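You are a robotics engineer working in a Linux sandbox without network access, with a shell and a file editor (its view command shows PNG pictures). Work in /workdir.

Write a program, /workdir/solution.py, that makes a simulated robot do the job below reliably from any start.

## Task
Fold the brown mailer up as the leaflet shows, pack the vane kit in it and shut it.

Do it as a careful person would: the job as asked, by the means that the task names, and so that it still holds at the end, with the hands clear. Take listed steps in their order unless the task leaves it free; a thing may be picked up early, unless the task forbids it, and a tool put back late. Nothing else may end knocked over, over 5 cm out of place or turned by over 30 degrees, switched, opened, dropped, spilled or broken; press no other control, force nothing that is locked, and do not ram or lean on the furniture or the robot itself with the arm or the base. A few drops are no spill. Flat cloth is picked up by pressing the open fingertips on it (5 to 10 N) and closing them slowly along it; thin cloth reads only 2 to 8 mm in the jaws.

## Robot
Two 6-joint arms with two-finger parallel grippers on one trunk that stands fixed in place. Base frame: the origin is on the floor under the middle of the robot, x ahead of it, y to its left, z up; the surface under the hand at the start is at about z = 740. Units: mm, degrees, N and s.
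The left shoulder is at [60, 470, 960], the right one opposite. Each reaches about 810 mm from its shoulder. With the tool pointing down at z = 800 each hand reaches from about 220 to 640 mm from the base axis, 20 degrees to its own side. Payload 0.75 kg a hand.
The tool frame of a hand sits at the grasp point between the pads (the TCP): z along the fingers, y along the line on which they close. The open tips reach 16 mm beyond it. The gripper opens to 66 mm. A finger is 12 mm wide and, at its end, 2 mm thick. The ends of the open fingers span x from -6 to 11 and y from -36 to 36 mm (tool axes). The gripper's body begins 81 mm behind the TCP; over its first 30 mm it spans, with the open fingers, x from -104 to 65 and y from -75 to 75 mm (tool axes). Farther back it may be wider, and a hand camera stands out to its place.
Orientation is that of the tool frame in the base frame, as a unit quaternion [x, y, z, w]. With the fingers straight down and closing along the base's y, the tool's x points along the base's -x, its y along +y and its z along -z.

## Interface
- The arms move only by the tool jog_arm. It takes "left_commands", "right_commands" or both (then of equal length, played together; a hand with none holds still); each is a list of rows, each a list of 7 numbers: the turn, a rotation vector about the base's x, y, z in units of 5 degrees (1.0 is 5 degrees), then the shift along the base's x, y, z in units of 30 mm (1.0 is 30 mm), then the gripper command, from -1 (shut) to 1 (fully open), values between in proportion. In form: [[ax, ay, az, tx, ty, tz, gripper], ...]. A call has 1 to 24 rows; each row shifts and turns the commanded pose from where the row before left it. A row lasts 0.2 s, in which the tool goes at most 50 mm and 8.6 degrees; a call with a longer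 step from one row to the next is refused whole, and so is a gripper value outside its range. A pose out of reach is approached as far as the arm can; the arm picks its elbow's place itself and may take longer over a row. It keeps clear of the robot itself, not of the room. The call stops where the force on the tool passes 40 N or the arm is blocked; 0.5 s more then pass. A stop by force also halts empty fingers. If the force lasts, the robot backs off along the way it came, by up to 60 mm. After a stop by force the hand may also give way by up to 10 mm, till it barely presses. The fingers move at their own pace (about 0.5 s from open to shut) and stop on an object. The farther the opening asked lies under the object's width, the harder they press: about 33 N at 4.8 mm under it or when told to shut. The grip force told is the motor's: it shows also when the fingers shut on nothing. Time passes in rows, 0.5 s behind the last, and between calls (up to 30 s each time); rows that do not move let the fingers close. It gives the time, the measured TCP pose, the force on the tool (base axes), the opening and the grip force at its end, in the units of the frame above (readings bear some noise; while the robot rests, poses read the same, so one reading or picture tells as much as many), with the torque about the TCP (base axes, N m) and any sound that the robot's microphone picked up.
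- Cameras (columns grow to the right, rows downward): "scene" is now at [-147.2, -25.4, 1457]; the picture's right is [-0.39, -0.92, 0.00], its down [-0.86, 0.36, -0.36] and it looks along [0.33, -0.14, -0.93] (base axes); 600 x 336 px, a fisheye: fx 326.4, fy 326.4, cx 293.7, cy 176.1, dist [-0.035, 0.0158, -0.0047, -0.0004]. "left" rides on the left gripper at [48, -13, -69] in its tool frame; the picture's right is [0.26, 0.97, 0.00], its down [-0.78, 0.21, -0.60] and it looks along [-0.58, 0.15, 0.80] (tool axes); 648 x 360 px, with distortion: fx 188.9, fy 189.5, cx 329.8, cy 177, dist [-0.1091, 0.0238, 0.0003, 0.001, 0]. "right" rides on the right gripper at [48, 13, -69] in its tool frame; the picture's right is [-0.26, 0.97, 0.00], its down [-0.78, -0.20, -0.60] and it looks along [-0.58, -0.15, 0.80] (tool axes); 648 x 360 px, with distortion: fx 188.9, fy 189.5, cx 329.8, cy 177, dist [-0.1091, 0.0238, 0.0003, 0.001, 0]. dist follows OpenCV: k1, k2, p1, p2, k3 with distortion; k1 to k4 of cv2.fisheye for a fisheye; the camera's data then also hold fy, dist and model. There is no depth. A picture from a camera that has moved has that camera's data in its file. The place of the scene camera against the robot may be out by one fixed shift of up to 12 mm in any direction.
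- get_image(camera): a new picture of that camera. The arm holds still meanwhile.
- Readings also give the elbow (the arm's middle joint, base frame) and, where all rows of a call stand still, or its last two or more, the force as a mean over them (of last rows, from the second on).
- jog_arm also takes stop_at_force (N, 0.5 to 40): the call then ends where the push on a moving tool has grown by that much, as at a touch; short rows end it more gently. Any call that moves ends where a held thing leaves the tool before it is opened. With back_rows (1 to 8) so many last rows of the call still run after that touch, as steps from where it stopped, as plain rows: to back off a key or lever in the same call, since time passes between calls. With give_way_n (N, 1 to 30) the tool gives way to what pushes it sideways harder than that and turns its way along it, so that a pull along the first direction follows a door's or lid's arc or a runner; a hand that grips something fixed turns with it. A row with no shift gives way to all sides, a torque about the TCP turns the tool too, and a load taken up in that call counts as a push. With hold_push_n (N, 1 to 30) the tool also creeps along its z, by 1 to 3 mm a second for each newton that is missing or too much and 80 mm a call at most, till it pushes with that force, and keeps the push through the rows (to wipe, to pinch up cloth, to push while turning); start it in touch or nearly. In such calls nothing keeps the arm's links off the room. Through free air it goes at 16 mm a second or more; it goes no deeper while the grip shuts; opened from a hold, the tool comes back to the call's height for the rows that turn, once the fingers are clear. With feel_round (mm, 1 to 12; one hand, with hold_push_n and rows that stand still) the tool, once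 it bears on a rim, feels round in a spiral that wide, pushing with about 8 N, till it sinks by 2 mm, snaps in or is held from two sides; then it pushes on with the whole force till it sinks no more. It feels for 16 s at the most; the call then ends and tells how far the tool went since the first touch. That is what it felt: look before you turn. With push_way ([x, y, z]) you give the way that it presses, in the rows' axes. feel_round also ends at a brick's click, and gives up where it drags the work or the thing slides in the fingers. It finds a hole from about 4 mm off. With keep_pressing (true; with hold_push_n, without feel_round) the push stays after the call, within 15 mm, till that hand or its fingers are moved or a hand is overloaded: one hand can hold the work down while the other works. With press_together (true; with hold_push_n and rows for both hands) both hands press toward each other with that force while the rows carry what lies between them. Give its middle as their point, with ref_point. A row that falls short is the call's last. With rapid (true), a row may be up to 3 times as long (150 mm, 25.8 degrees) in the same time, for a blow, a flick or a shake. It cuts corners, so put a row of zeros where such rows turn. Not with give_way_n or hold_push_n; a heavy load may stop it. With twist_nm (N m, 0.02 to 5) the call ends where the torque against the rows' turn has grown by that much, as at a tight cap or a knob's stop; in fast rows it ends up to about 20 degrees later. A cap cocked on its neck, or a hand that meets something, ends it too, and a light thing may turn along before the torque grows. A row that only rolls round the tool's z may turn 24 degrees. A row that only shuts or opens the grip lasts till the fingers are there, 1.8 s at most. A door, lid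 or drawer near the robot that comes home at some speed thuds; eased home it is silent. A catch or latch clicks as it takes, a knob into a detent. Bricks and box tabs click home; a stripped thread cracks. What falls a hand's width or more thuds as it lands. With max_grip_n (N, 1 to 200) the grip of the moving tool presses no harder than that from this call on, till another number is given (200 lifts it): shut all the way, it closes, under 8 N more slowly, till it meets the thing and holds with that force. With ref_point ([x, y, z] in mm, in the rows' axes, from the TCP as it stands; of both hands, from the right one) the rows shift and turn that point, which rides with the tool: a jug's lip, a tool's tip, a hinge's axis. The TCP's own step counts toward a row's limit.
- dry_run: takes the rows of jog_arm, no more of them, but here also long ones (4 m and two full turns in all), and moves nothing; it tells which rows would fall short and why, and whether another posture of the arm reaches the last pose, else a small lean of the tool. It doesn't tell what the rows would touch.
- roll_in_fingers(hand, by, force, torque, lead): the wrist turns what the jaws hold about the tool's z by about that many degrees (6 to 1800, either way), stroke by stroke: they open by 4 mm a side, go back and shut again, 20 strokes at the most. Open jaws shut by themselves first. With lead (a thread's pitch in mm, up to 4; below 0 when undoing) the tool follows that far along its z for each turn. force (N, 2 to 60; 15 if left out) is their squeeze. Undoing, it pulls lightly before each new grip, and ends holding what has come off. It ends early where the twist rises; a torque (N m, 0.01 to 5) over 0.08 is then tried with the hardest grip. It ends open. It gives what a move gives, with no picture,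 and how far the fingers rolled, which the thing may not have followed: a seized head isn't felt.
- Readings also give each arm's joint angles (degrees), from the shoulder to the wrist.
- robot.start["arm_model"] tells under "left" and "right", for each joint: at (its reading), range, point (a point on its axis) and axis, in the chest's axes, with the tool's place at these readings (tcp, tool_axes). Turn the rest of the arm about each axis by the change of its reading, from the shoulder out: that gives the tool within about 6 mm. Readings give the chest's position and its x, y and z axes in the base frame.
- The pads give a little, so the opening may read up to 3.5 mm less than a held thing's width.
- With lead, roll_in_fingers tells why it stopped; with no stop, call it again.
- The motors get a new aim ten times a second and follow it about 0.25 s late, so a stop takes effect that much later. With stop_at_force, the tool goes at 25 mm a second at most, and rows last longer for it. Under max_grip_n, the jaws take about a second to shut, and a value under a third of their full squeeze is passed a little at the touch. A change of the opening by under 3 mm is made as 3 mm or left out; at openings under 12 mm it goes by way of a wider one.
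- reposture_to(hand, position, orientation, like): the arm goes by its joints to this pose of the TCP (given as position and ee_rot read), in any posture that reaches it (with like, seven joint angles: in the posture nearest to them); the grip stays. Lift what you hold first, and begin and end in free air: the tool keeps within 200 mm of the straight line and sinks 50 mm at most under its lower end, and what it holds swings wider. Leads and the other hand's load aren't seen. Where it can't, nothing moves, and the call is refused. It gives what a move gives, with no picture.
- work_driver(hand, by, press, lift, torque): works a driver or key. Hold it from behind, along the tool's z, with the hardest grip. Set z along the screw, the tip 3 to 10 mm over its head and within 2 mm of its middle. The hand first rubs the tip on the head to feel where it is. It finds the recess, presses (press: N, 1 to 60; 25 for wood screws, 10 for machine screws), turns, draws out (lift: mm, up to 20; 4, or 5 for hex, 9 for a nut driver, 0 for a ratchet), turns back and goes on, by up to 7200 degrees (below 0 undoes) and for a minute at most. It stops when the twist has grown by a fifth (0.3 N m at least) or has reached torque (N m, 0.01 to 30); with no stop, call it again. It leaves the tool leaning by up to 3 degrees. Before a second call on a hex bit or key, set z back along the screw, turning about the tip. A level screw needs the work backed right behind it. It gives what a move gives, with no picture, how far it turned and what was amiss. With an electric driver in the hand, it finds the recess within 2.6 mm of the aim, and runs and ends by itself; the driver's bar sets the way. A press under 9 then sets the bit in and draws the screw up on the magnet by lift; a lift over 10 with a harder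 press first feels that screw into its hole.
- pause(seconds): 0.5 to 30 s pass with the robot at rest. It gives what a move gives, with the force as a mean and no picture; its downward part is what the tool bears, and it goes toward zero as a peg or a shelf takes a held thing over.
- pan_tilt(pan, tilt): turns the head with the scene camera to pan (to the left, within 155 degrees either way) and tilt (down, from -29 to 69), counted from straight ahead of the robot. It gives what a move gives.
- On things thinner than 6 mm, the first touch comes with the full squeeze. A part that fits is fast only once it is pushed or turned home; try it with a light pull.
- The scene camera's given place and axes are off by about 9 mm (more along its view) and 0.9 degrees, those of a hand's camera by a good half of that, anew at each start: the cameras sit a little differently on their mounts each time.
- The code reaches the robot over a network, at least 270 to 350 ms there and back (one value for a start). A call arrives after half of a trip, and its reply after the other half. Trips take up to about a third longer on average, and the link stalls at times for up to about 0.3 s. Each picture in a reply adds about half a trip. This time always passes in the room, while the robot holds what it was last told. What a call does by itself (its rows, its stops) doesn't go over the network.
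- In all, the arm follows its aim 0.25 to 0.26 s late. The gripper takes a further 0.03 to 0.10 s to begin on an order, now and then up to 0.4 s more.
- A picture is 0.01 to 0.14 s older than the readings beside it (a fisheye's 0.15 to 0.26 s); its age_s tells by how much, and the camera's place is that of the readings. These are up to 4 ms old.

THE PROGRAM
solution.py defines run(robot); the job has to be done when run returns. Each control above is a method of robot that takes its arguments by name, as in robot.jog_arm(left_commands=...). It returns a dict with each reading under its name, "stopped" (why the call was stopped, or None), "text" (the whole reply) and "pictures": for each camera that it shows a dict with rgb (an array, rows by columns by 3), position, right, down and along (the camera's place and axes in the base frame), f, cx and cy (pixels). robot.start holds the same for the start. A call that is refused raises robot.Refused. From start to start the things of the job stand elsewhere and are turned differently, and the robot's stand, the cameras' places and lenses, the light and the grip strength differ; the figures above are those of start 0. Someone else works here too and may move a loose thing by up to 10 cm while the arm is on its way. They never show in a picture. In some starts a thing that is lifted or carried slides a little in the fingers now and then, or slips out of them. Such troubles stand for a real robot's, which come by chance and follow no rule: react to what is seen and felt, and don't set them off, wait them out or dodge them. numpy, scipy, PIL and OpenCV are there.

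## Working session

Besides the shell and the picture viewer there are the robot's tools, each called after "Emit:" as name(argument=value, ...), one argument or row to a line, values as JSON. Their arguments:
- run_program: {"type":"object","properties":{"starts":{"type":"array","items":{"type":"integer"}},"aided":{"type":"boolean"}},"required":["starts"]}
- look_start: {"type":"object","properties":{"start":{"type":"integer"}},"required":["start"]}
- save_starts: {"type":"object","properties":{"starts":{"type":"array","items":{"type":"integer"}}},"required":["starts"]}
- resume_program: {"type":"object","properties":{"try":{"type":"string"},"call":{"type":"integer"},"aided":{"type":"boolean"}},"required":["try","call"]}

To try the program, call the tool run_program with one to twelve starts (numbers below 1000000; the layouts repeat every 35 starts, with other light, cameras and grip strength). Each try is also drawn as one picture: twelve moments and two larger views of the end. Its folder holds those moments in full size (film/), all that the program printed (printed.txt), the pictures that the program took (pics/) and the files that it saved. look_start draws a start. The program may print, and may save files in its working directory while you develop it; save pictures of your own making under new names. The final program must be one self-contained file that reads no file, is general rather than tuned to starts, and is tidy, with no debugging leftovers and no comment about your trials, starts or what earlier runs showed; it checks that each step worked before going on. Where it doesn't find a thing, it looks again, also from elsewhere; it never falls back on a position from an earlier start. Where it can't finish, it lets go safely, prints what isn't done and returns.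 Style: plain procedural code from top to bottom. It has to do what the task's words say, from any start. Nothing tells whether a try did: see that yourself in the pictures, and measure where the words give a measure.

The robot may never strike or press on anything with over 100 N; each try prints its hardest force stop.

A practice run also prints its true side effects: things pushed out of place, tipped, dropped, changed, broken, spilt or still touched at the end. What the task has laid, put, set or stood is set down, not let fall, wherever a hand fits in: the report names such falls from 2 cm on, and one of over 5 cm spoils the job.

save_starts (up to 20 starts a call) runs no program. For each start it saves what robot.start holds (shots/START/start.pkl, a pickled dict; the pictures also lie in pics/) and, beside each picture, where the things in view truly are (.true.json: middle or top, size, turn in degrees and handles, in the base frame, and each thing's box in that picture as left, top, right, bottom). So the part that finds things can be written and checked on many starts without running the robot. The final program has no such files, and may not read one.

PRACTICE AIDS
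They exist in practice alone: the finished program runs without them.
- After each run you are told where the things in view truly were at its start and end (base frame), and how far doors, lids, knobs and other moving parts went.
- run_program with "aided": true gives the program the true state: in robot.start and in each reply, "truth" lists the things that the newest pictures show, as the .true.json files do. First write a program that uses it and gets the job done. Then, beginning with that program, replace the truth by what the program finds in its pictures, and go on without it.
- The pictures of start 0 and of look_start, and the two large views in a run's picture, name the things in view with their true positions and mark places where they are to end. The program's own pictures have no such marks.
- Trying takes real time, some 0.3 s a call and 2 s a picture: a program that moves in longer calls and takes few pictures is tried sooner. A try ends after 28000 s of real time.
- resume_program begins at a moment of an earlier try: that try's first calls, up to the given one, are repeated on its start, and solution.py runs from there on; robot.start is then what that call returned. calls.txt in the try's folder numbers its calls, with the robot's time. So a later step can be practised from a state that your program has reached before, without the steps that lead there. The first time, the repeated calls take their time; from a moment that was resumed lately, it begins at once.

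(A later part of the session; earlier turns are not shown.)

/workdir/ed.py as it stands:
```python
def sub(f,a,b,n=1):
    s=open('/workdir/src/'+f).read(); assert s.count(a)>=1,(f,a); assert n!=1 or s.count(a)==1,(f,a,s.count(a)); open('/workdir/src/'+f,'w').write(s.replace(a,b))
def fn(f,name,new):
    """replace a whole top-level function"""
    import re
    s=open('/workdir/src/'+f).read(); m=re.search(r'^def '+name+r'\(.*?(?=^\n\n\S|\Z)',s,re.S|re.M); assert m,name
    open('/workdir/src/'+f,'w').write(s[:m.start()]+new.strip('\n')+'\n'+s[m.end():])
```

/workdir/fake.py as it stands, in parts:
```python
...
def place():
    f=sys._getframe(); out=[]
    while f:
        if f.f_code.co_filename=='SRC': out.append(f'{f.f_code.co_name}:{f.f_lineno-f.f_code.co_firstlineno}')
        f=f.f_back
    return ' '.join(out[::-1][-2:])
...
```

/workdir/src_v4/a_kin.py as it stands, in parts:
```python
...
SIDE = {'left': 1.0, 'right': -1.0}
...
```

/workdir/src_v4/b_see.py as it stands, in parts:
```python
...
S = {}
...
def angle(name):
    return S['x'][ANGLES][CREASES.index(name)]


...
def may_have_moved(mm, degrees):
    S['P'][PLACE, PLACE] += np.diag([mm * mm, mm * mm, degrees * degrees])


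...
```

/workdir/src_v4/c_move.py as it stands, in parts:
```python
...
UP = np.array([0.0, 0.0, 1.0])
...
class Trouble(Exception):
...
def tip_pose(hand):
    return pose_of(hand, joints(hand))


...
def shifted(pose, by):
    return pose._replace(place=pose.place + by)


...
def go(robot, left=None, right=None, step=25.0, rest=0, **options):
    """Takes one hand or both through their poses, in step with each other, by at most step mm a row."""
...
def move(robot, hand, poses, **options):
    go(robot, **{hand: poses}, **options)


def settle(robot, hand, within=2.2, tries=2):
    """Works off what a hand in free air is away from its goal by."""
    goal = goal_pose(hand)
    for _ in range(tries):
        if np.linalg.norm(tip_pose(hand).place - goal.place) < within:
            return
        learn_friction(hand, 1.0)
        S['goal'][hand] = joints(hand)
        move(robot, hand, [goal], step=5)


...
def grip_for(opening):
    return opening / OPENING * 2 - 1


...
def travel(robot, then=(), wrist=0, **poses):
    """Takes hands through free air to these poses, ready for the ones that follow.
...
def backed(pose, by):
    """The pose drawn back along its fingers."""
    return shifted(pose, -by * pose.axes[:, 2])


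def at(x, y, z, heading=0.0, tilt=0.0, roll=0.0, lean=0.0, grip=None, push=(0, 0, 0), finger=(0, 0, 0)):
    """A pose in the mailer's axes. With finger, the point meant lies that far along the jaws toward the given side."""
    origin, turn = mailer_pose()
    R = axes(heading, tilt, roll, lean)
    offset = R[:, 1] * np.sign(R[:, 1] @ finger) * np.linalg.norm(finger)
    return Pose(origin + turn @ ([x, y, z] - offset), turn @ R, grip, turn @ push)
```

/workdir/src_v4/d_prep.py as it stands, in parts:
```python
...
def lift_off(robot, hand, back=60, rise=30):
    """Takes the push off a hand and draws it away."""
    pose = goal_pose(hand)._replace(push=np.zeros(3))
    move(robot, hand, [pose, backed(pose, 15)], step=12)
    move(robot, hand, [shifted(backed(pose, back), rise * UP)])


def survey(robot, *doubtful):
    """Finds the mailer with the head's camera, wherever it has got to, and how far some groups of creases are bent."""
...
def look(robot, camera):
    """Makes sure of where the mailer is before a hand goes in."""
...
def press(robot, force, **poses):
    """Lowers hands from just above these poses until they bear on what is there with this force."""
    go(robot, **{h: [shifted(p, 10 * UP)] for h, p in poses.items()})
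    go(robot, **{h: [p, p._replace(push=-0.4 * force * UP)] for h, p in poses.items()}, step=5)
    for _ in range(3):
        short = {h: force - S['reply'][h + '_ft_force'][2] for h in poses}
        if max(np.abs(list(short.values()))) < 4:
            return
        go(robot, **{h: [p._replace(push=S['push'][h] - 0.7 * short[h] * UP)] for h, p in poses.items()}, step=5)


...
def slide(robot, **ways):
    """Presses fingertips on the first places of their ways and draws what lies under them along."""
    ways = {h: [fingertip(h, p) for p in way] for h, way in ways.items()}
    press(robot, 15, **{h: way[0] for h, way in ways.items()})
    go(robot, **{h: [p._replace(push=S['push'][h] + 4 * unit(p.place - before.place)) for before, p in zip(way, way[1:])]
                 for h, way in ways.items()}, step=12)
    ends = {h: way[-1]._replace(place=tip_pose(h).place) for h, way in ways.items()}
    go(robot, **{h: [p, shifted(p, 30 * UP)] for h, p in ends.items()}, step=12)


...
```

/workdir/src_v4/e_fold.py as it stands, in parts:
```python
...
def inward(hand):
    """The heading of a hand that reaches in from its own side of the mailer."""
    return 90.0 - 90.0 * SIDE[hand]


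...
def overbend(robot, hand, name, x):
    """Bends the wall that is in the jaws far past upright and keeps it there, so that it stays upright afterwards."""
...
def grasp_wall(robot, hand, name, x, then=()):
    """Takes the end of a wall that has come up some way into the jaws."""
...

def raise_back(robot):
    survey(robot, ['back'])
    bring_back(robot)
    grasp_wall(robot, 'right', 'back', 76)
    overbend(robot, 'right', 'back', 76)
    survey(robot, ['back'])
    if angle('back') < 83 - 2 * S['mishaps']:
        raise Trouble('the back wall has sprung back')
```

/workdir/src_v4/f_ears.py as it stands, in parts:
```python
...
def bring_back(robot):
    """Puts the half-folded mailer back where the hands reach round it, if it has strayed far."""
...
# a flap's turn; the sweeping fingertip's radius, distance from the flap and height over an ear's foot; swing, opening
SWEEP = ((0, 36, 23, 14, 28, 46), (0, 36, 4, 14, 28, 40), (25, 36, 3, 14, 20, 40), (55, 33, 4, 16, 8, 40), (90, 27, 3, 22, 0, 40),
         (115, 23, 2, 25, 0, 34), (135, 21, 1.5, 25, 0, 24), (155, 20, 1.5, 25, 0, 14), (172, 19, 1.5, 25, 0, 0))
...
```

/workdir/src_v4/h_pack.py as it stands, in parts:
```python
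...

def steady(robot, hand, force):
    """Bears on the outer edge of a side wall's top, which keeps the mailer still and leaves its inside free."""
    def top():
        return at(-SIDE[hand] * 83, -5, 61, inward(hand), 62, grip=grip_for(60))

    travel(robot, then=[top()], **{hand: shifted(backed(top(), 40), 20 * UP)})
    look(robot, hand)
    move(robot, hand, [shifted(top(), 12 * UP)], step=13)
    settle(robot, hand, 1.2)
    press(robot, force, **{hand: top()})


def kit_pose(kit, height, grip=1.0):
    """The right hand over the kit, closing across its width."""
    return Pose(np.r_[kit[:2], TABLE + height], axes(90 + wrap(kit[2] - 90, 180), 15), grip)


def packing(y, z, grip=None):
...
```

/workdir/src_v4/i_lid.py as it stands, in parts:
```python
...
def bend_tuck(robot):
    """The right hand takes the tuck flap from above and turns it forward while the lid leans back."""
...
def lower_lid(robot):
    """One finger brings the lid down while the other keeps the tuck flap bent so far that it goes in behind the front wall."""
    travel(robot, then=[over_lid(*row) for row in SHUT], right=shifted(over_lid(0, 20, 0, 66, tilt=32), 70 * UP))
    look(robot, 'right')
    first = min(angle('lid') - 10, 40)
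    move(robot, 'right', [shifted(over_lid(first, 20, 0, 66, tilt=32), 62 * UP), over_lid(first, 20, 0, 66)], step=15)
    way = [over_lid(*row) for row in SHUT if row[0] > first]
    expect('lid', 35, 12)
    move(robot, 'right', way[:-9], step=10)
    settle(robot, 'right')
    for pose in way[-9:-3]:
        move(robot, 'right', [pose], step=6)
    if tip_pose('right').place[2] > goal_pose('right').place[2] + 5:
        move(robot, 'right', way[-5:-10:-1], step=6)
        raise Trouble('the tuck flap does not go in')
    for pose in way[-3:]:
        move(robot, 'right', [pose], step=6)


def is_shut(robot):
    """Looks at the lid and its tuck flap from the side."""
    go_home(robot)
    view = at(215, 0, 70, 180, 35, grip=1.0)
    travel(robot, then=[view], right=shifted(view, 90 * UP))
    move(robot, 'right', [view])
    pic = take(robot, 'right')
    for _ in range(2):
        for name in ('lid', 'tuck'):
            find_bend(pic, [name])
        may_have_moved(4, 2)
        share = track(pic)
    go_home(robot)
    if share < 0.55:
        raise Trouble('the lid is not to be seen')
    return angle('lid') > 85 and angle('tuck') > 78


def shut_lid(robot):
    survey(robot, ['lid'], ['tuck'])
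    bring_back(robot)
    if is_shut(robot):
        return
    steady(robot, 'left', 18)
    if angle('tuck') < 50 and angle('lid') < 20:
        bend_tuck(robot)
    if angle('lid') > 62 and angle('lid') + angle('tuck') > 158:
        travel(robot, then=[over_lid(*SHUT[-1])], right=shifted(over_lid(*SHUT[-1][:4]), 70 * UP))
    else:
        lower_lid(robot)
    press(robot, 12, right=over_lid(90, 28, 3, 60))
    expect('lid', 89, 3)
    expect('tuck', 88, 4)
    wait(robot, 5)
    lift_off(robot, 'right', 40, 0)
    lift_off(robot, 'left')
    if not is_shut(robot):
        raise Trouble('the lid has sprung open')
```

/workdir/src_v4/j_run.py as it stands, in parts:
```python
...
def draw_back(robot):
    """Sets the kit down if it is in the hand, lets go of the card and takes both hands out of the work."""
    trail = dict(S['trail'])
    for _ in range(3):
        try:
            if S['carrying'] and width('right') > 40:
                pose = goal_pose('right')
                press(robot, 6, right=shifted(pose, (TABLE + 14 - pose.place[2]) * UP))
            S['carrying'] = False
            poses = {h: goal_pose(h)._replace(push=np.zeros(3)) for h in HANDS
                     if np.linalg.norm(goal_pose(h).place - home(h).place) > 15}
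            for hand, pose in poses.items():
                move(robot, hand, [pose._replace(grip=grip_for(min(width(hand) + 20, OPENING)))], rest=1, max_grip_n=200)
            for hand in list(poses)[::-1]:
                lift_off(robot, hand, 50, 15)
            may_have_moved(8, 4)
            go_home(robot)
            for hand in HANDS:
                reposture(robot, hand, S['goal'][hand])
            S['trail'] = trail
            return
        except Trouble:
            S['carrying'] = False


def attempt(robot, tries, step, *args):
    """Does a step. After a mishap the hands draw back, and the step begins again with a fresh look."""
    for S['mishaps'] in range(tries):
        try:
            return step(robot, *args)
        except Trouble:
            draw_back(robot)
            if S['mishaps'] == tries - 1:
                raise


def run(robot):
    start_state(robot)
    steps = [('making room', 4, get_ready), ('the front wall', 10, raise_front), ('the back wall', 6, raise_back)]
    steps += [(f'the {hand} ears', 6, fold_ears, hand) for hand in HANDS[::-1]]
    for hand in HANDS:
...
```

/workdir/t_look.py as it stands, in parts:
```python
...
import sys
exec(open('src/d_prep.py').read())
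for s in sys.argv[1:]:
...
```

```bash
cd /workdir && cat > e1.py <<'E'
from ed import *
fn('d_prep.py','press','''
def press(robot, force, sink=9.0, **poses):
    """Lowers hands from just above these poses until they bear on what is there with this force."""
    go(robot, **{h: [shifted(p, 10 * UP)] for h, p in poses.items()})
    go(robot, **{h: [p, p._replace(push=-0.4 * force * UP)] for h, p in poses.items()}, step=5)
    for more in (True, True, True, False):
        if any(tip_pose(h).place[2] < p.place[2] - sink for h, p in poses.items()):
            raise Trouble('there is nothing under the fingers')
        short = {h: force - S['reply'][h + '_ft_force'][2] for h in poses}
        if not more or max(np.abs(list(short.values()))) < 4:
            return
        go(robot, **{h: [p._replace(push=S['push'][h] - 0.7 * short[h] * UP)] for h, p in poses.items()}, step=5)
''')
sub('d_prep.py',"S['push'][h] + 4 * unit","S['push'][h] + 6 * unit")
fn('h_pack.py','steady','''
def steady(robot, hand, force):
    """Bears on the outer edge of a side wall's top, which keeps the mailer still and leaves its inside free."""
    def top():
        return at(-SIDE[hand] * x, -5, 61, inward(hand), 62, grip=grip_for(60))

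    for x in (86 + S['mishaps'] % 3, 84, 81.5):
        travel(robot, then=[top()], **{hand: shifted(backed(top(), 40), 20 * UP)})
        look(robot, hand)
        move(robot, hand, [shifted(top(), 12 * UP)], step=13)
        settle(robot, hand, 1.2)
        try:
            return press(robot, force, 4.5, **{hand: top()})
        except Trouble:
            lift_off(robot, hand, 15, 15)
    raise Trouble('the hand finds no hold on the side wall')
''')
sub('i_lid.py','''    move(robot, 'right', way[:-9], step=10)
    settle(robot, 'right')
''','''    move(robot, 'right', way[:-9], step=10)
    settle(robot, 'right')
''')
sub('i_lid.py','''    steady(robot, 'left', 18)
    if angle('tuck') < 50 and angle('lid') < 20:
        bend_tuck(robot)
''','''    if angle('tuck') < 50 and angle('lid') < 20:
        steady(robot, 'left', 18)
        bend_tuck(robot)
        lift_off(robot, 'left', 15, 15)
        may_have_moved(5, 2)
    steady(robot, 'left', 18)
''')
sub('i_lid.py',"angle('tuck') > 78","angle('tuck') > 60")
sub('c_move.py','''        if np.linalg.norm(tip_pose(hand).place - goal.place) < within:
            return
''','''        off = np.linalg.norm(tip_pose(hand).place - goal.place)
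        if off < within:
            return
        if off > 14:
            raise Trouble(f'something is in the way of the {hand} hand')
''')
sub('f_ears.py','SWEEP = ((0, 36, 23, 14, 28, 46),','SWEEP = ((0, 36, 31, 14, 28, 54),')
fn('e_fold.py','raise_back','''
def raise_back(robot):
    upright = 83 - 2 * S['mishaps']
    survey(robot, ['back'])
    if angle('back') < upright:
        bring_back(robot)
        grasp_wall(robot, 'right', 'back', 76)
        overbend(robot, 'right', 'back', 76)
        survey(robot, ['back'])
    if angle('back') < upright:
        raise Trouble('the back wall has sprung back')
''')
sub('j_run.py','''    trail = dict(S['trail'])
    for _ in range(3):
        try:
''','''    for _ in range(3):
        try:
''')
sub('j_run.py','''            S['trail'] = trail
            return
''','''            return
''')
fn('j_run.py','attempt','''
def attempt(robot, tries, step, *args):
    """Does a step. After a mishap the hands draw back, what they felt of their friction in it is dropped,
    and the step begins again with a fresh look."""
    trail = dict(S['trail'])
    for S['mishaps'] in range(tries):
        try:
            return step(robot, *args)
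        except Trouble:
            S['trail'] = dict(trail)
            draw_back(robot)
            S['trail'] = dict(trail)
            if S['mishaps'] == tries - 1:
                raise
''')
E
python3 e1.py && sh mk.sh all.py && cat f2.py | head -40 && python3 fake.py f2.py 2>&1 | tail -50
```

```text
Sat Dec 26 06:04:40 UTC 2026
WIDTH=2.5
def main(robot):
    global survey, square_up, is_packed, look, width, is_shut
    def survey(robot,*a): go_home(robot)
    square_up=lambda r:0
    w0=width; width=lambda h:61
    setup(FIRST_PLACE); calibrate(robot); say(robot,'cal')
    break_front(robot); say(robot,'break'); width=w0
    raise_front(robot); say(robot,'front')
    raise_back(robot); say(robot,'back')
    for h,n,x in (('left','front',60),('right','back',76)):
        grasp_wall(robot,h,n,x); move(robot,h,overbending(h,n,34,x)); say(robot,'r34 '+n); expect(n,88,1); move(robot,h,overbending(h,n,34,x)[::-1]); lift_off(robot,h); go_home(robot)
    for h in HANDS[::-1]: fold_ears(robot,h); say(robot,'ears '+h)
    for h in HANDS:
        width=lambda h:20
        roll_side(robot,h); say(robot,'side '+h); width=w0
        for n in ('outer','top','inner'): expect(h+' '+n,55,1)
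        roll_side(robot,h); say(robot,'retake')
        try: seat_tabs(robot,h)
        except Trouble: say(robot,'tabs '+h)
    r=[True,False]; is_packed=lambda k:r.pop()
    pack_kit(robot); say(robot,'kit')
    for h in HANDS[::-1]: fold_wing(robot,h); say(robot,'wing '+h)
    shut_lid(robot); say(robot,'lid')
break        l.table=12:rail@break_front:7 scoop_front:5 | r.chest=13:rail@scoop_front:9 pry_edge:6 | hands=12:finger/d405@break_front:7 scoop_front:10
front        l.chest=6:rail@raise_front:12 carry:4
back         r.table=15:rail@raise_back:5 grasp_wall:8 | r.box=12:rail/right wing@raise_back:6 overbend:18
r34 front    l.chest=3:rail@grasp_wall:11 | l.box=5:d405/tuck@
r34 back     l.box=5:d405/tuck@ | r.table=11:cam@ | r.box=11:rail/right wing@
ears right   r.chest=13:rail@fold_ears:6 fold_flap:7 | r.table=11:cam@ | r.box=9:rail/right wing@fold_ears:6 fold_flap:10
ears left    l.chest=13:rail@fold_ears:6 fold_flap:7 | l.box=9:rail/left wing@fold_ears:6 fold_flap:10
side left    l.box=14:cam/left outer@roll_side:15 pinch_side:10
tabs left    l.box=8:rail/tuck@seat_tabs:11 press:2
side right   r.box=14:cam/right outer@roll_side:15 pinch_side:10
tabs right   r.box=8:rail/tuck@seat_tabs:11 press:2
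kit          r.box=6:rail/tuck@pack_kit:12
wing right   l.box=10:cam/tuck@fold_wing:13
wing left    r.box=10:cam/tuck@fold_wing:13
lid          r.box=6:cam/lid@shut_lid:7 bend_tuck:10
```

Emit:
run_program(
  starts=[43,45,46,48,49,50,51,52,53,54,56,57],
  aided=true,
)

```text
start 43: the program ran to its end; ended at 944 s after 469 calls; force stops 0; side effects: none; picture: runs/076_start43/film.png
truly, at the start (base frame, mm): brown mailer middle [308.0, 133.0, 741.0], turned -65.0 degrees; vane kit middle [412.0, -183.0, 753.0], turned 142.0 degrees; brown mailer inside top [311.0, 135.0, 743.0], turned -65.0 degrees; brown mailer right inner wall middle [382.0, -24.0, 741.0], turned to 0.0 degrees (shut 90.0, open 0.0); brown mailer left lid wing middle [409.0, 287.0, 741.0], turned to 0.0 degrees (shut 90.0, open 0.0); brown mailer left back ear middle [332.0, 264.0, 741.0], turned to 0.0 degrees (shut 90.0, open 0.0); brown mailer right wall top middle [369.0, 2.0, 741.0], turned to 0.0 degrees (shut 90.0, open 0.0); brown mailer back wall middle [379.0, 167.0, 741.0], turned to -0.0 degrees (shut 90.0, open 0.0); brown mailer lid middle [449.0, 200.0, 741.0], turned to -0.0 degrees (shut 90.0, open 0.0); brown mailer right front ear middle [283.0, 3.0, 741.0], turned to -0.0 degrees (shut 90.0, open 0.0); brown mailer right outer wall middle [357.0, 29.0, 741.0], turned to -0.0 degrees (shut 90.0, open 0.0); brown mailer left outer wall middle [259.0, 237.0, 741.0], turned to -0.0 degrees (shut 90.0, open 0.0); brown mailer tuck flap middle [516.0, 231.0, 741.0], turned to -0.0 degrees (shut 90.0, open 0.0); brown mailer left wall top middle [246.0, 264.0, 741.0], turned to 0.0 degrees (shut 90.0, open 0.0); brown mailer left inner wall middle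 [234.0, 291.0, 741.0], turned to 0.0 degrees (shut 90.0, open 0.0); brown mailer right back ear middle [424.0, 69.0, 741.0], turned to 0.0 degrees (shut 90.0, open 0.0)
truly, at the end (base frame, mm): brown mailer middle [394.0, -9.0, 741.0], turned -83.0 degrees; vane kit middle [397.0, -15.0, 756.0], turned 93.0 degrees; brown mailer inside top [398.0, -8.0, 743.0], turned -83.0 degrees; brown mailer right lid wing middle [460.0, -97.0, 846.0], turned to -1.0 degrees (shut 90.0, open 0.0); brown mailer left lid wing middle [435.0, 93.0, 846.0], turned to 0.4 degrees (shut 90.0, open 0.0); brown mailer right wall top middle [405.0, -93.0, 795.0], turned to 87.7 degrees (shut 90.0, open 0.0); brown mailer right front ear middle [375.0, -97.0, 767.0], turned to 89.4 degrees (shut 90.0, open 0.0); brown mailer right outer wall middle [405.0, -97.0, 768.0], turned to 89.5 degrees (shut 90.0, open 0.0); brown mailer left wall top middle [383.0, 76.0, 795.0], turned to 85.4 degrees (shut 90.0, open 0.0); brown mailer right inner wall middle [404.0, -90.0, 769.0], turned to 91.5 degrees (shut 90.0, open 0.0); brown mailer right back ear middle [434.0, -89.0, 767.0], turned to 89.4 degrees (shut 90.0, open 0.0); brown mailer tuck flap middle [448.0, -2.0, 919.0], turned to 0.2 degrees (shut 90.0, open 0.0); brown mailer lid middle [447.0, -2.0, 845.0], turned to -0.3 degrees (shut 90.0, open 0.0); brown mailer front wall middle [342.0, -15.0, 768.0], turned to 89.5 degrees (shut 90.0, open 0.0); brown mailer back wall middle [446.0, -2.0, 768.0], turned to 89.5 degrees (shut 90.0, open 0.0)
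truly, parts that move: brown mailer right inner wall turns from 90 (shut) to 0 (open) degrees: 0 at the start, 0 to 107.3 on the way, 91.5 at the end; brown mailer left lid wing turns from 90 (shut) to 0 (open) degrees: 0 at the start, 0 to 1.1 on the way, 0.4 at the end; brown mailer left back ear turns from 90 (shut) to 0 (open) degrees: 0 at the start, -21.8 to 172 on the way, 89.4 at the end; brown mailer right wall top turns from 90 (shut) to 0 (open) degrees: 0 at the start, -0.2 to 98.4 on the way, 87.7 at the end; brown mailer back wall turns from 90 (shut) to 0 (open) degrees: -0 at the start, -0.1 to 144.2 on the way, 89.5 at the end; brown mailer lid turns from 90 (shut) to 0 (open) degrees: -0 at the start, -11.3 to 1 on the way, -0.3 at the end; brown mailer right front ear turns from 90 (shut) to 0 (open) degrees: -0 at the start, -22.6 to 172 on the way, 89.4 at the end; brown mailer right outer wall turns from 90 (shut) to 0 (open) degrees: -0 at the start, -0 to 90.4 on the way, 89.5 at the end
[361] fold_wing: right hand out of reach, approached as far as the arm can: row 2 (row 
[381] fold_wing: right hand out of reach, approached as far as the arm can: row 2 (row 
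[401] fold_wing: right hand out of reach, approached as far as the arm can: row 1 (row 
[420] fold_wing: right hand out of reach, approached as far as the arm can: row 2 (row 
[439] fold_wing: right hand out of reach, approached as far as the arm can: row 2 (row 
[459] fold_wing: right hand out of reach, approached as far as the arm can: row 2 (row 
Stopped: right hand out of reach, approached as far as the arm can: row 2 (row 2: joint 2 at its end (1 is at the shoulder); short by 15.0 mm and 0.0 degrees). Not done: the right wing, the left wing, shutting the lid.

start 45: the program ran to its end; ended at 1217 s after 579 calls; force stops 1, the hardest at 40 N; side effects: none; picture: runs/076_start45/film.png
truly, at the start (base frame, mm): brown mailer middle [424.0, 195.0, 741.0], turned -61.0 degrees; vane kit middle [557.0, -49.0, 753.0], turned -82.0 degrees; brown mailer inside top [428.0, 197.0, 743.0], turned -61.0 degrees; brown mailer left inner wall middle [340.0, 347.0, 741.0], turned to 0.0 degrees (shut 90.0, open 0.0); brown mailer left wall top middle [354.0, 321.0, 741.0], turned to 0.0 degrees (shut 90.0, open 0.0); brown mailer left outer wall middle [368.0, 295.0, 741.0], turned to -0.0 degrees (shut 90.0, open 0.0); brown mailer left back ear middle [440.0, 326.0, 741.0], turned to 0.0 degrees (shut 90.0, open 0.0); brown mailer left front ear middle [304.0, 251.0, 741.0], turned to -0.0 degrees (shut 90.0, open 0.0); brown mailer left lid wing middle [515.0, 355.0, 741.0], turned to 0.0 degrees (shut 90.0, open 0.0); brown mailer back wall middle [493.0, 233.0, 741.0], turned to -0.0 degrees (shut 90.0, open 0.0); brown mailer front wall middle [355.0, 156.0, 741.0], turned to 0.0 degrees (shut 90.0, open 0.0); brown mailer lid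 middle [561.0, 270.0, 741.0], turned to -0.0 degrees (shut 90.0, open 0.0); brown mailer right front ear middle [408.0, 63.0, 741.0], turned to -0.0 degrees (shut 90.0, open 0.0); brown mailer tuck flap middle [625.0, 306.0, 741.0], turned to -0.0 degrees (shut 90.0, open 0.0); brown mailer right back ear middle [544.0, 138.0, 741.0], turned to 0.0 degrees (shut 90.0, open 0.0); brown mailer right outer wall middle [480.0, 94.0, 741.0], turned to -0.0 degrees (shut 90.0, open 0.0)
truly, at the end (base frame, mm): vane kit middle [388.0, -19.0, 756.0], turned -88.0 degrees; brown mailer right wall top middle [393.0, -95.0, 795.0], turned to 85.7 degrees (shut 90.0, open 0.0); brown mailer right front ear middle [363.0, -97.0, 767.0], turned to 89.4 degrees (shut 90.0, open 0.0); brown mailer left wall top middle [382.0, 75.0, 795.0], turned to 85.6 degrees (shut 90.0, open 0.0); brown mailer right outer wall middle [393.0, -98.0, 768.0], turned to 89.5 degrees (shut 90.0, open 0.0); brown mailer right inner wall middle [393.0, -91.0, 769.0], turned to 93.5 degrees (shut 90.0, open 0.0); brown mailer left outer wall middle [382.0, 79.0, 768.0], turned to 89.5 degrees (shut 90.0, open 0.0); brown mailer left lid wing middle [383.0, 67.0, 773.0], turned to 89.9 degrees (shut 90.0, open 0.0); brown mailer lid middle [388.0, -10.0, 792.0], turned to 91.3 degrees (shut 90.0, open 0.0); brown mailer front wall middle [335.0, -13.0, 768.0], turned to 89.2 degrees (shut 90.0, open 0.0); brown mailer tuck flap middle [338.0, -13.0, 767.0], turned to 88.2 degrees (shut 90.0, open 0.0)
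truly, parts that move: brown mailer left inner wall turns from 90 (shut) to 0 (open) degrees: 0 at the start, 0 to 110.1 on the way, 93.6 at the end; brown mailer left wall top turns from 90 (shut) to 0 (open) degrees: 0 at the start, -0.2 to 93.8 on the way, 85.6 at the end; brown mailer left outer wall turns from 90 (shut) to 0 (open) degrees: -0 at the start, -0.1 to 90.5 on the way, 89.5 at the end; brown mailer left back ear turns from 90 (shut) to 0 (open) degrees: 0 at the start, -26.4 to 172 on the way, 90 at the end; brown mailer left front ear turns from 90 (shut) to 0 (open) degrees: -0 at the start, -39.3 to 172 on the way, 89.4 at the end; brown mailer left lid wing turns from 90 (shut) to 0 (open) degrees: 0 at the start, -0.6 to 172 on the way, 89.9 at the end; brown mailer back wall turns from 90 (shut) to 0 (open) degrees: -0 at the start, -0.1 to 145.6 on the way, 90.8 at the end; brown mailer front wall turns from 90 (shut) to 0 (open) degrees: 0 at the start, 0 to 151.2 on the way, 89.2 at the end
[65] get_ready: stopped in row 12 (left hand): the force on the tool passed its limit 
[131] get_ready: it found no way there; nothing moved
[526] shut_lid: the tuck flap does not go in
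The mailer is folded, packed and shut.

start 46: the program ran to its end; ended at 1013 s after 462 calls; force stops 0; side effects: none; picture: runs/076_start46/film.png
truly, at the start (base frame, mm): brown mailer middle [389.0, 185.0, 741.0], turned -20.0 degrees; vane kit middle [535.0, -137.0, 753.0], turned -100.0 degrees; brown mailer inside top [391.0, 189.0, 743.0], turned -20.0 degrees; brown mailer left outer wall middle [281.0, 225.0, 741.0], turned to -0.0 degrees (shut 90.0, open 0.0); brown mailer back wall middle [417.0, 259.0, 741.0], turned to -0.0 degrees (shut 90.0, open 0.0); brown mailer left back ear middle [315.0, 295.0, 741.0], turned to 0.0 degrees (shut 90.0, open 0.0); brown mailer left wall top middle [253.0, 236.0, 741.0], turned to 0.0 degrees (shut 90.0, open 0.0); brown mailer front wall middle [362.0, 111.0, 741.0], turned to 0.0 degrees (shut 90.0, open 0.0); brown mailer left front ear middle [261.0, 150.0, 741.0], turned to -0.0 degrees (shut 90.0, open 0.0); brown mailer left inner wall middle [226.0, 246.0, 741.0], turned to 0.0 degrees (shut 90.0, open 0.0); brown mailer lid middle [444.0, 332.0, 741.0], turned to -0.0 degrees (shut 90.0, open 0.0); brown mailer left lid wing middle [354.0, 366.0, 741.0], turned to 0.0 degrees (shut 90.0, open 0.0); brown mailer right outer wall middle [497.0, 145.0, 741.0], turned to -0.0 degrees (shut 90.0, open 0.0); brown mailer right back ear middle [517.0, 220.0, 741.0], turned to 0.0 degrees (shut 90.0, open 0.0); brown mailer right front ear middle [463.0, 75.0, 741.0], turned to -0.0 degrees (shut 90.0, open 0.0); brown mailer right wall top middle [525.0, 135.0, 741.0], turned to 0.0 degrees (shut 90.0, open 0.0)
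truly, at the end (base frame, mm): brown mailer middle [380.0, -1.0, 741.0], turned -88.0 degrees; vane kit middle [381.0, -5.0, 756.0], turned -93.0 degrees; brown mailer right wall top middle [383.0, -87.0, 795.0], turned to 86.3 degrees (shut 90.0, open 0.0); brown mailer left wall top middle [378.0, 84.0, 795.0], turned to 86.2 degrees (shut 90.0, open 0.0); brown mailer right front ear middle [353.0, -87.0, 767.0], turned to 89.4 degrees (shut 90.0, open 0.0); brown mailer right outer wall middle [383.0, -90.0, 768.0], turned to 89.5 degrees (shut 90.0, open 0.0); brown mailer left outer wall middle [378.0, 87.0, 768.0], turned to 89.5 degrees (shut 90.0, open 0.0); brown mailer right inner wall middle [383.0, -83.0, 769.0], turned to 92.9 degrees (shut 90.0, open 0.0); brown mailer right lid wing middle [383.0, -78.0, 773.0], turned to 90.1 degrees (shut 90.0, open 0.0); brown mailer left lid wing middle [379.0, 75.0, 773.0], turned to 91.5 degrees (shut 90.0, open 0.0); brown mailer right back ear middle [412.0, -86.0, 766.0], turned to 89.5 degrees (shut 90.0, open 0.0); brown mailer lid middle [381.0, -1.0, 792.0], turned to 91.3 degrees (shut 90.0, open 0.0); brown mailer front wall middle [328.0, -3.0, 768.0], turned to 89.2 degrees (shut 90.0, open 0.0); brown mailer tuck flap middle [331.0, -3.0, 767.0], turned to 88.2 degrees (shut 90.0, open 0.0); brown mailer back wall middle [432.0, 0.0, 768.0], turned to 91.3 degrees (shut 90.0, open 0.0)
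truly, parts that move: brown mailer left outer wall turns from 90 (shut) to 0 (open) degrees: -0 at the start, -0.1 to 90.5 on the way, 89.5 at the end; brown mailer back wall turns from 90 (shut) to 0 (open) degrees: -0 at the start, -0 to 145 on the way, 91.3 at the end; brown mailer left back ear turns from 90 (shut) to 0 (open) degrees: 0 at the start, -23.8 to 172 on the way, 89.8 at the end; brown mailer left wall top turns from 90 (shut) to 0 (open) degrees: 0 at the start, -0.2 to 96 on the way, 86.2 at the end; brown mailer front wall turns from 90 (shut) to 0 (open) degrees: 0 at the start, 0 to 147.2 on the way, 89.2 at the end; brown mailer left front ear turns from 90 (shut) to 0 (open) degrees: -0 at the start, -25.3 to 172 on the way, 89.8 at the end; brown mailer left inner wall turns from 90 (shut) to 0 (open) degrees: 0 at the start, 0 to 109.1 on the way, 93 at the end; brown mailer lid turns from 90 (shut) to 0 (open) degrees: -0 at the start, -42.2 to 91.3 on the way, 91.3 at the end
The mailer is folded, packed and shut.

start 48: the program ran to its end; ended at 1158 s after 558 calls; force stops 0; side effects: none; picture: runs/076_start48/film.png
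truly, at the start (base frame, mm): brown mailer middle [274.0, 233.0, 741.0], turned -73.0 degrees; vane kit middle [347.0, -29.0, 753.0], turned -75.0 degrees; brown mailer inside top [278.0, 234.0, 743.0], turned -73.0 degrees; brown mailer right inner wall middle [325.0, 66.0, 741.0], turned to 0.0 degrees (shut 90.0, open 0.0); brown mailer right wall top middle [317.0, 94.0, 741.0], turned to 0.0 degrees (shut 90.0, open 0.0); brown mailer right front ear middle [232.0, 107.0, 741.0], turned to -0.0 degrees (shut 90.0, open 0.0); brown mailer right outer wall middle [308.0, 123.0, 741.0], turned to -0.0 degrees (shut 90.0, open 0.0); brown mailer right back ear middle [380.0, 153.0, 741.0], turned to 0.0 degrees (shut 90.0, open 0.0); brown mailer left lid wing middle [397.0, 371.0, 741.0], turned to 0.0 degrees (shut 90.0, open 0.0); brown mailer front wall middle [199.0, 210.0, 741.0], turned to 0.0 degrees (shut 90.0, open 0.0); brown mailer left back ear middle [317.0, 359.0, 741.0], turned to 0.0 degrees (shut 90.0, open 0.0); brown mailer right lid wing middle [453.0, 187.0, 741.0], turned to 0.0 degrees (shut 90.0, open 0.0); brown mailer left inner wall middle [224.0, 400.0, 741.0], turned to 0.0 degrees (shut 90.0, open 0.0); brown mailer back wall middle [350.0, 256.0, 741.0], turned to -0.0 degrees (shut 90.0, open 0.0); brown mailer left wall top middle [232.0, 372.0, 741.0], turned to 0.0 degrees (shut 90.0, open 0.0); brown mailer left outer wall middle [241.0, 343.0, 741.0], turned to -0.0 degrees (shut 90.0, open 0.0)
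truly, at the end (base frame, mm): brown mailer middle [395.0, -9.0, 741.0], turned -82.0 degrees; vane kit middle [400.0, -11.0, 756.0], turned -88.0 degrees; brown mailer right wall top middle [407.0, -94.0, 795.0], turned to 86.8 degrees (shut 90.0, open 0.0); brown mailer left wall top middle [384.0, 75.0, 795.0], turned to 86.2 degrees (shut 90.0, open 0.0); brown mailer right front ear middle [377.0, -98.0, 767.0], turned to 89.4 degrees (shut 90.0, open 0.0); brown mailer right inner wall middle [407.0, -90.0, 769.0], turned to 92.4 degrees (shut 90.0, open 0.0); brown mailer left outer wall middle [383.0, 78.0, 768.0], turned to 89.5 degrees (shut 90.0, open 0.0); brown mailer left lid wing middle [385.0, 66.0, 773.0], turned to 91.4 degrees (shut 90.0, open 0.0); brown mailer lid middle [396.0, -9.0, 792.0], turned to 91.3 degrees (shut 90.0, open 0.0); brown mailer front wall middle [343.0, -17.0, 768.0], turned to 89.2 degrees (shut 90.0, open 0.0); brown mailer tuck flap middle [346.0, -16.0, 767.0], turned to 88.2 degrees (shut 90.0, open 0.0)
truly, parts that move: brown mailer right inner wall turns from 90 (shut) to 0 (open) degrees: 0 at the start, 0 to 109.3 on the way, 92.4 at the end; brown mailer right wall top turns from 90 (shut) to 0 (open) degrees: 0 at the start, 0 to 99.4 on the way, 86.8 at the end; brown mailer right front ear turns from 90 (shut) to 0 (open) degrees: -0 at the start, -49.1 to 172 on the way, 89.4 at the end; brown mailer right outer wall turns from 90 (shut) to 0 (open) degrees: -0 at the start, -0 to 90.5 on the way, 89.5 at the end; brown mailer right back ear turns from 90 (shut) to 0 (open) degrees: 0 at the start, -22.1 to 172 on the way, 89.4 at the end; brown mailer left lid wing turns from 90 (shut) to 0 (open) degrees: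 0 at the start, 0 to 172 on the way, 91.4 at the end; brown mailer front wall turns from 90 (shut) to 0 (open) degrees: 0 at the start, 0 to 151.4 on the way, 89.2 at the end; brown mailer left back ear turns from 90 (shut) to 0 (open) degrees: 0 at the start, -23 to 172 on the way, 89.7 at the end
[371] fold_wing: right hand out of reach, approached as far as the arm can: row 1 (row 
[391] fold_wing: right hand out of reach, approached as far as the arm can: row 2 (row 
[412] fold_wing: right hand out of reach, approached as far as the arm can: row 2 (row 
[502] shut_lid: the tuck flap does not go in
The mailer is folded, packed and shut.

start 49: the program ran to its end; ended at 1125 s after 531 calls; force stops 0; side effects: none; picture: runs/076_start49/film.png
truly, at the start (base frame, mm): brown mailer middle [335.0, 173.0, 741.0], turned -30.0 degrees; vane kit middle [448.0, -97.0, 753.0], turned 135.0 degrees; brown mailer inside top [337.0, 177.0, 743.0], turned -30.0 degrees; brown mailer lid middle [413.0, 309.0, 741.0], turned to -0.0 degrees (shut 90.0, open 0.0); brown mailer back wall middle [374.0, 242.0, 741.0], turned to -0.0 degrees (shut 90.0, open 0.0); brown mailer tuck flap middle [450.0, 373.0, 741.0], turned to -0.0 degrees (shut 90.0, open 0.0); brown mailer right lid wing middle [497.0, 262.0, 741.0], turned to 0.0 degrees (shut 90.0, open 0.0); brown mailer left lid wing middle [330.0, 357.0, 741.0], turned to 0.0 degrees (shut 90.0, open 0.0); brown mailer right back ear middle [467.0, 187.0, 741.0], turned to 0.0 degrees (shut 90.0, open 0.0); brown mailer right front ear middle [390.0, 52.0, 741.0], turned to -0.0 degrees (shut 90.0, open 0.0); brown mailer left back ear middle [280.0, 294.0, 741.0], turned to 0.0 degrees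 (shut 90.0, open 0.0); brown mailer front wall middle [296.0, 105.0, 741.0], turned to 0.0 degrees (shut 90.0, open 0.0); brown mailer right outer wall middle [435.0, 116.0, 741.0], turned to -0.0 degrees (shut 90.0, open 0.0); brown mailer left outer wall middle [235.0, 231.0, 741.0], turned to -0.0 degrees (shut 90.0, open 0.0); brown mailer right wall top middle [461.0, 101.0, 741.0], turned to 0.0 degrees (shut 90.0, open 0.0); brown mailer left front ear middle [203.0, 160.0, 741.0], turned to -0.0 degrees (shut 90.0, open 0.0)
truly, at the end (base frame, mm): brown mailer middle [386.0, -4.0, 741.0], turned -100.0 degrees; vane kit middle [392.0, -9.0, 756.0], turned 76.0 degrees; brown mailer right wall top middle [372.0, -88.0, 795.0], turned to 86.7 degrees (shut 90.0, open 0.0); brown mailer left wall top middle [401.0, 79.0, 795.0], turned to 87.1 degrees (shut 90.0, open 0.0); brown mailer right outer wall middle [371.0, -92.0, 768.0], turned to 89.5 degrees (shut 90.0, open 0.0); brown mailer right inner wall middle [372.0, -85.0, 769.0], turned to 92.5 degrees (shut 90.0, open 0.0); brown mailer right front ear middle [342.0, -83.0, 767.0], turned to 89.4 degrees (shut 90.0, open 0.0); brown mailer left outer wall middle [401.0, 83.0, 768.0], turned to 89.5 degrees (shut 90.0, open 0.0); brown mailer left lid wing middle [400.0, 71.0, 773.0], turned to 91.6 degrees (shut 90.0, open 0.0); brown mailer lid middle [387.0, -5.0, 792.0], turned to 91.3 degrees (shut 90.0, open 0.0); brown mailer front wall middle [334.0, 4.0, 768.0], turned to 89.2 degrees (shut 90.0, open 0.0); brown mailer tuck flap middle [337.0, 4.0, 767.0], turned to 88.2 degrees (shut 90.0, open 0.0); brown mailer back wall middle [437.0, -13.0, 768.0], turned to 91.2 degrees (shut 90.0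, open 0.0)
truly, parts that move: brown mailer lid turns from 90 (shut) to 0 (open) degrees: -0 at the start, -41.9 to 91.4 on the way, 91.3 at the end; brown mailer back wall turns from 90 (shut) to 0 (open) degrees: -0 at the start, -0.1 to 146.9 on the way, 91.2 at the end; brown mailer tuck flap turns from 90 (shut) to 0 (open) degrees: -0 at the start, -0 to 126.4 on the way, 88.2 at the end; brown mailer right lid wing turns from 90 (shut) to 0 (open) degrees: 0 at the start, -11.4 to 172 on the way, 90.9 at the end; brown mailer left lid wing turns from 90 (shut) to 0 (open) degrees: 0 at the start, 0 to 172 on the way, 91.6 at the end; brown mailer right back ear turns from 90 (shut) to 0 (open) degrees: 0 at the start, -30.1 to 172 on the way, 89.4 at the end; brown mailer right front ear turns from 90 (shut) to 0 (open) degrees: -0 at the start, -28.6 to 172 on the way, 89.4 at the end; brown mailer left back ear turns from 90 (shut) to 0 (open) degrees: 0 at the start, -30.6 to 172 on the way, 90.6 at the end
[466] shut_lid: the tuck flap does not go in
The mailer is folded, packed and shut.

start 50: the program ran to its end; ended at 1162 s after 557 calls; force stops 2, the hardest at 40 N; side effects: none; picture: runs/076_start50/film.png
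truly, at the start (base frame, mm): brown mailer middle [292.0, 192.0, 741.0], turned -104.0 degrees; vane kit middle [414.0, -82.0, 753.0], turned -98.0 degrees; brown mailer inside top [296.0, 191.0, 743.0], turned -104.0 degrees; brown mailer right inner wall middle [251.0, 23.0, 741.0], turned to 0.0 degrees (shut 90.0, open 0.0); brown mailer right wall top middle [258.0, 52.0, 741.0], turned to 0.0 degrees (shut 90.0, open 0.0); brown mailer right outer wall middle [265.0, 81.0, 741.0], turned to -0.0 degrees (shut 90.0, open 0.0); brown mailer right back ear middle [342.0, 69.0, 741.0], turned to 0.0 degrees (shut 90.0, open 0.0); brown mailer left outer wall middle [319.0, 304.0, 741.0], turned to -0.0 degrees (shut 90.0, open 0.0); brown mailer left back ear middle [393.0, 279.0, 741.0], turned to 0.0 degrees (shut 90.0, open 0.0); brown mailer left wall top middle [326.0, 333.0, 741.0], turned to 0.0 degrees (shut 90.0, open 0.0); brown mailer right front ear middle [191.0, 106.0, 741.0], turned to -0.0 degrees (shut 90.0, open 0.0); brown mailer left inner wall middle [333.0, 362.0, 741.0], turned to 0.0 degrees (shut 90.0, open 0.0); brown mailer right lid wing middle [422.0, 62.0, 741.0], turned to 0.0 degrees (shut 90.0, open 0.0); brown mailer left front ear middle [242.0, 315.0, 741.0], turned to -0.0 degrees (shut 90.0, open 0.0); brown mailer back wall middle [369.0, 174.0, 741.0], turned to -0.0 degrees (shut 90.0, open 0.0); brown mailer left lid wing middle [467.0, 249.0, 741.0], turned to 0.0 degrees (shut 90.0, open 0.0)
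truly, at the end (base frame, mm): brown mailer middle [377.0, 0.0, 741.0], turned -90.0 degrees; vane kit middle [378.0, 0.0, 756.0], turned -95.0 degrees; brown mailer right wall top middle [378.0, -86.0, 795.0], turned to 86.1 degrees (shut 90.0, open 0.0); brown mailer left wall top middle [377.0, 85.0, 795.0], turned to 87.5 degrees (shut 90.0, open 0.0); brown mailer right front ear middle [348.0, -86.0, 767.0], turned to 89.4 degrees (shut 90.0, open 0.0); brown mailer right outer wall middle [378.0, -89.0, 768.0], turned to 89.5 degrees (shut 90.0, open 0.0); brown mailer left outer wall middle [377.0, 88.0, 768.0], turned to 89.5 degrees (shut 90.0, open 0.0); brown mailer right inner wall middle [378.0, -82.0, 769.0], turned to 93.1 degrees (shut 90.0, open 0.0); brown mailer right lid wing middle [378.0, -77.0, 773.0], turned to 90.9 degrees (shut 90.0, open 0.0); brown mailer left lid wing middle [378.0, 76.0, 773.0], turned to 90.9 degrees (shut 90.0, open 0.0); brown mailer right back ear middle [407.0, -85.0, 766.0], turned to 89.5 degrees (shut 90.0, open 0.0); brown mailer lid middle [378.0, 0.0, 792.0], turned to 91.4 degrees (shut 90.0, open 0.0); brown mailer front wall middle [325.0, -1.0, 768.0], turned to 89.3 degrees (shut 90.0, open 0.0); brown mailer tuck flap middle [328.0, -1.0, 767.0], turned to 88.1 degrees (shut 90.0, open 0.0); brown mailer back wall middle [429.0, 0.0, 768.0], turned to 91.2 degrees (shut 90.0, open 0.0); leaflet middle [723.0, 197.0, 873.0], turned -96.0 degrees
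truly, parts that move: brown mailer right inner wall turns from 90 (shut) to 0 (open) degrees: 0 at the start, 0 to 110.4 on the way, 93.1 at the end; brown mailer right wall top turns from 90 (shut) to 0 (open) degrees: 0 at the start, 0 to 99.3 on the way, 86.1 at the end; brown mailer right outer wall turns from 90 (shut) to 0 (open) degrees: -0 at the start, -0 to 90.4 on the way, 89.5 at the end; brown mailer right back ear turns from 90 (shut) to 0 (open) degrees: 0 at the start, -30.8 to 172 on the way, 89.5 at the end; brown mailer left outer wall turns from 90 (shut) to 0 (open) degrees: -0 at the start, -0.1 to 90.5 on the way, 89.5 at the end; brown mailer left back ear turns from 90 (shut) to 0 (open) degrees: 0 at the start, -32.5 to 172 on the way, 90 at the end; brown mailer left wall top turns from 90 (shut) to 0 (open) degrees: 0 at the start, -0.3 to 98.5 on the way, 87.5 at the end; brown mailer right front ear turns from 90 (shut) to 0 (open) degrees: -0 at the start, -37.7 to 172 on the way, 89.4 at the end
[69] get_ready: stopped in row 18 (left hand): the force on the tool passed its limit 
[113] get_ready: stopped in row 11 (left hand): the force on the tool passed its limit 
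The mailer is folded, packed and shut.

start 51: the program ran to its end; ended at 438 s after 235 calls; force stops 0; side effects: none; picture: runs/076_start51/film.png
truly, at the start (base frame, mm): brown mailer middle [435.0, 238.0, 741.0], turned -41.0 degrees; vane kit middle [441.0, 51.0, 753.0], turned 147.0 degrees; brown mailer inside top [438.0, 241.0, 743.0], turned -41.0 degrees; brown mailer left outer wall middle [349.0, 314.0, 741.0], turned to -0.0 degrees (shut 90.0, open 0.0); brown mailer left wall top middle [326.0, 333.0, 741.0], turned to 0.0 degrees (shut 90.0, open 0.0); brown mailer left inner wall middle [304.0, 353.0, 741.0], turned to 0.0 degrees (shut 90.0, open 0.0); brown mailer left front ear middle [303.0, 250.0, 741.0], turned to -0.0 degrees (shut 90.0, open 0.0); brown mailer left back ear middle [405.0, 368.0, 741.0], turned to 0.0 degrees (shut 90.0, open 0.0); brown mailer right front ear middle [466.0, 109.0, 741.0], turned to -0.0 degrees (shut 90.0, open 0.0); brown mailer front wall middle [384.0, 179.0, 741.0], turned to 0.0 degrees (shut 90.0, open 0.0); brown mailer back wall middle [487.0, 298.0, 741.0], turned to -0.0 degrees (shut 90.0, open 0.0); brown mailer left lid wing middle [466.0, 420.0, 741.0], turned to 0.0 degrees (shut 90.0, open 0.0); brown mailer lid middle [538.0, 357.0, 741.0], turned to -0.0 degrees (shut 90.0, open 0.0); brown mailer right outer wall middle [522.0, 163.0, 741.0], turned to -0.0 degrees (shut 90.0, open 0.0); brown mailer right inner wall middle [567.0, 124.0, 741.0], turned to 0.0 degrees (shut 90.0, open 0.0); brown mailer right back ear middle [568.0, 226.0, 741.0], turned to 0.0 degrees (shut 90.0, open 0.0)
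truly, at the end (base frame, mm): brown mailer middle [435.0, 238.0, 741.0], turned -41.0 degrees; vane kit middle [441.0, 51.0, 753.0], turned 147.0 degrees; brown mailer inside top [438.0, 241.0, 743.0], turned -41.0 degrees; brown mailer left outer wall middle [349.0, 314.0, 741.0], turned to -0.0 degrees (shut 90.0, open 0.0); brown mailer left wall top middle [326.0, 333.0, 741.0], turned to 0.0 degrees (shut 90.0, open 0.0); brown mailer left inner wall middle [304.0, 353.0, 741.0], turned to 0.0 degrees (shut 90.0, open 0.0); brown mailer left front ear middle [303.0, 250.0, 741.0], turned to -0.0 degrees (shut 90.0, open 0.0); brown mailer left back ear middle [405.0, 368.0, 741.0], turned to 0.0 degrees (shut 90.0, open 0.0); brown mailer front wall middle [384.0, 179.0, 741.0], turned to 0.0 degrees (shut 90.0, open 0.0); brown mailer back wall middle [487.0, 298.0, 741.0], turned to -0.0 degrees (shut 90.0, open 0.0); brown mailer left lid wing middle [466.0, 420.0, 741.0], turned to 0.0 degrees (shut 90.0, open 0.0); brown mailer lid middle [538.0, 357.0, 741.0], turned to -0.0 degrees (shut 90.0, open 0.0); brown mailer right outer wall middle [522.0, 163.0, 741.0], turned to -0.0 degrees (shut 90.0, open 0.0); brown mailer right front ear middle [466.0, 109.0, 741.0], turned to -0.0 degrees (shut 90.0, open 0.0); brown mailer right back ear middle [568.0, 226.0, 741.0], turned to 0.0 degrees (shut 90.0, open 0.0); brown mailer right wall top middle [545.0, 143.0, 741.0], turned to 0.0 degrees (shut 90.0, open 0.0)
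truly, parts that move: brown mailer left outer wall turns from 90 (shut) to 0 (open) degrees: -0 at the start, -0 to -0 on the way, -0 at the end; brown mailer left wall top turns from 90 (shut) to 0 (open) degrees: 0 at the start, 0 to 0 on the way, 0 at the end; brown mailer left inner wall turns from 90 (shut) to 0 (open) degrees: 0 at the start, 0 to 0 on the way, 0 at the end; brown mailer left front ear turns from 90 (shut) to 0 (open) degrees: -0 at the start, -0 to -0 on the way, -0 at the end; brown mailer left back ear turns from 90 (shut) to 0 (open) degrees: 0 at the start, 0 to 0 on the way, 0 at the end; brown mailer right front ear turns from 90 (shut) to 0 (open) degrees: -0 at the start, -0 to -0 on the way, -0 at the end; brown mailer front wall turns from 90 (shut) to 0 (open) degrees: 0 at the start, 0 to 0 on the way, 0 at the end; brown mailer back wall turns from 90 (shut) to 0 (open) degrees: -0 at the start, -0 to -0 on the way, -0 at the end
[54] get_ready: the vane kit could not be moved aside
[112] get_ready: the vane kit could not be moved aside
[170] get_ready: the vane kit could not be moved aside
[228] get_ready: the vane kit could not be moved aside
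Stopped: the vane kit could not be moved aside. Not done: making room, the front wall, the back wall, the right ears, the left ears, the left side wall, the left tabs, the right side wall, the right tabs, packing the kit, the right wing, the left wing, shutting the lid.

start 52: the program ran to its end; ended at 1107 s after 503 calls; force stops 0; side effects: none; picture: runs/076_start52/film.png
truly, at the start (base frame, mm): brown mailer middle [389.0, 182.0, 741.0], turned -6.0 degrees; vane kit middle [281.0, -64.0, 753.0], turned -124.0 degrees; brown mailer inside top [389.0, 185.0, 743.0], turned -6.0 degrees; brown mailer left front ear middle [274.0, 115.0, 741.0], turned to -0.0 degrees (shut 90.0, open 0.0); brown mailer front wall middle [381.0, 103.0, 741.0], turned to 0.0 degrees (shut 90.0, open 0.0); brown mailer left outer wall middle [275.0, 193.0, 741.0], turned to -0.0 degrees (shut 90.0, open 0.0); brown mailer left lid wing middle [309.0, 348.0, 741.0], turned to 0.0 degrees (shut 90.0, open 0.0); brown mailer lid middle [405.0, 337.0, 741.0], turned to -0.0 degrees (shut 90.0, open 0.0); brown mailer left wall top middle [245.0, 196.0, 741.0], turned to 0.0 degrees (shut 90.0, open 0.0); brown mailer left back ear middle [290.0, 270.0, 741.0], turned to 0.0 degrees (shut 90.0, open 0.0); brown mailer back wall middle [397.0, 260.0, 741.0], turned to -0.0 degrees (shut 90.0, open 0.0); brown mailer left inner wall middle [216.0, 199.0, 741.0], turned to 0.0 degrees (shut 90.0, open 0.0); brown mailer right front ear middle [488.0, 93.0, 741.0], turned to -0.0 degrees (shut 90.0, open 0.0); brown mailer tuck flap middle [412.0, 410.0, 741.0], turned to -0.0 degrees (shut 90.0, open 0.0); brown mailer right lid wing middle [501.0,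 328.0, 741.0], turned to 0.0 degrees (shut 90.0, open 0.0); brown mailer right back ear middle [504.0, 248.0, 741.0], turned to 0.0 degrees (shut 90.0, open 0.0)
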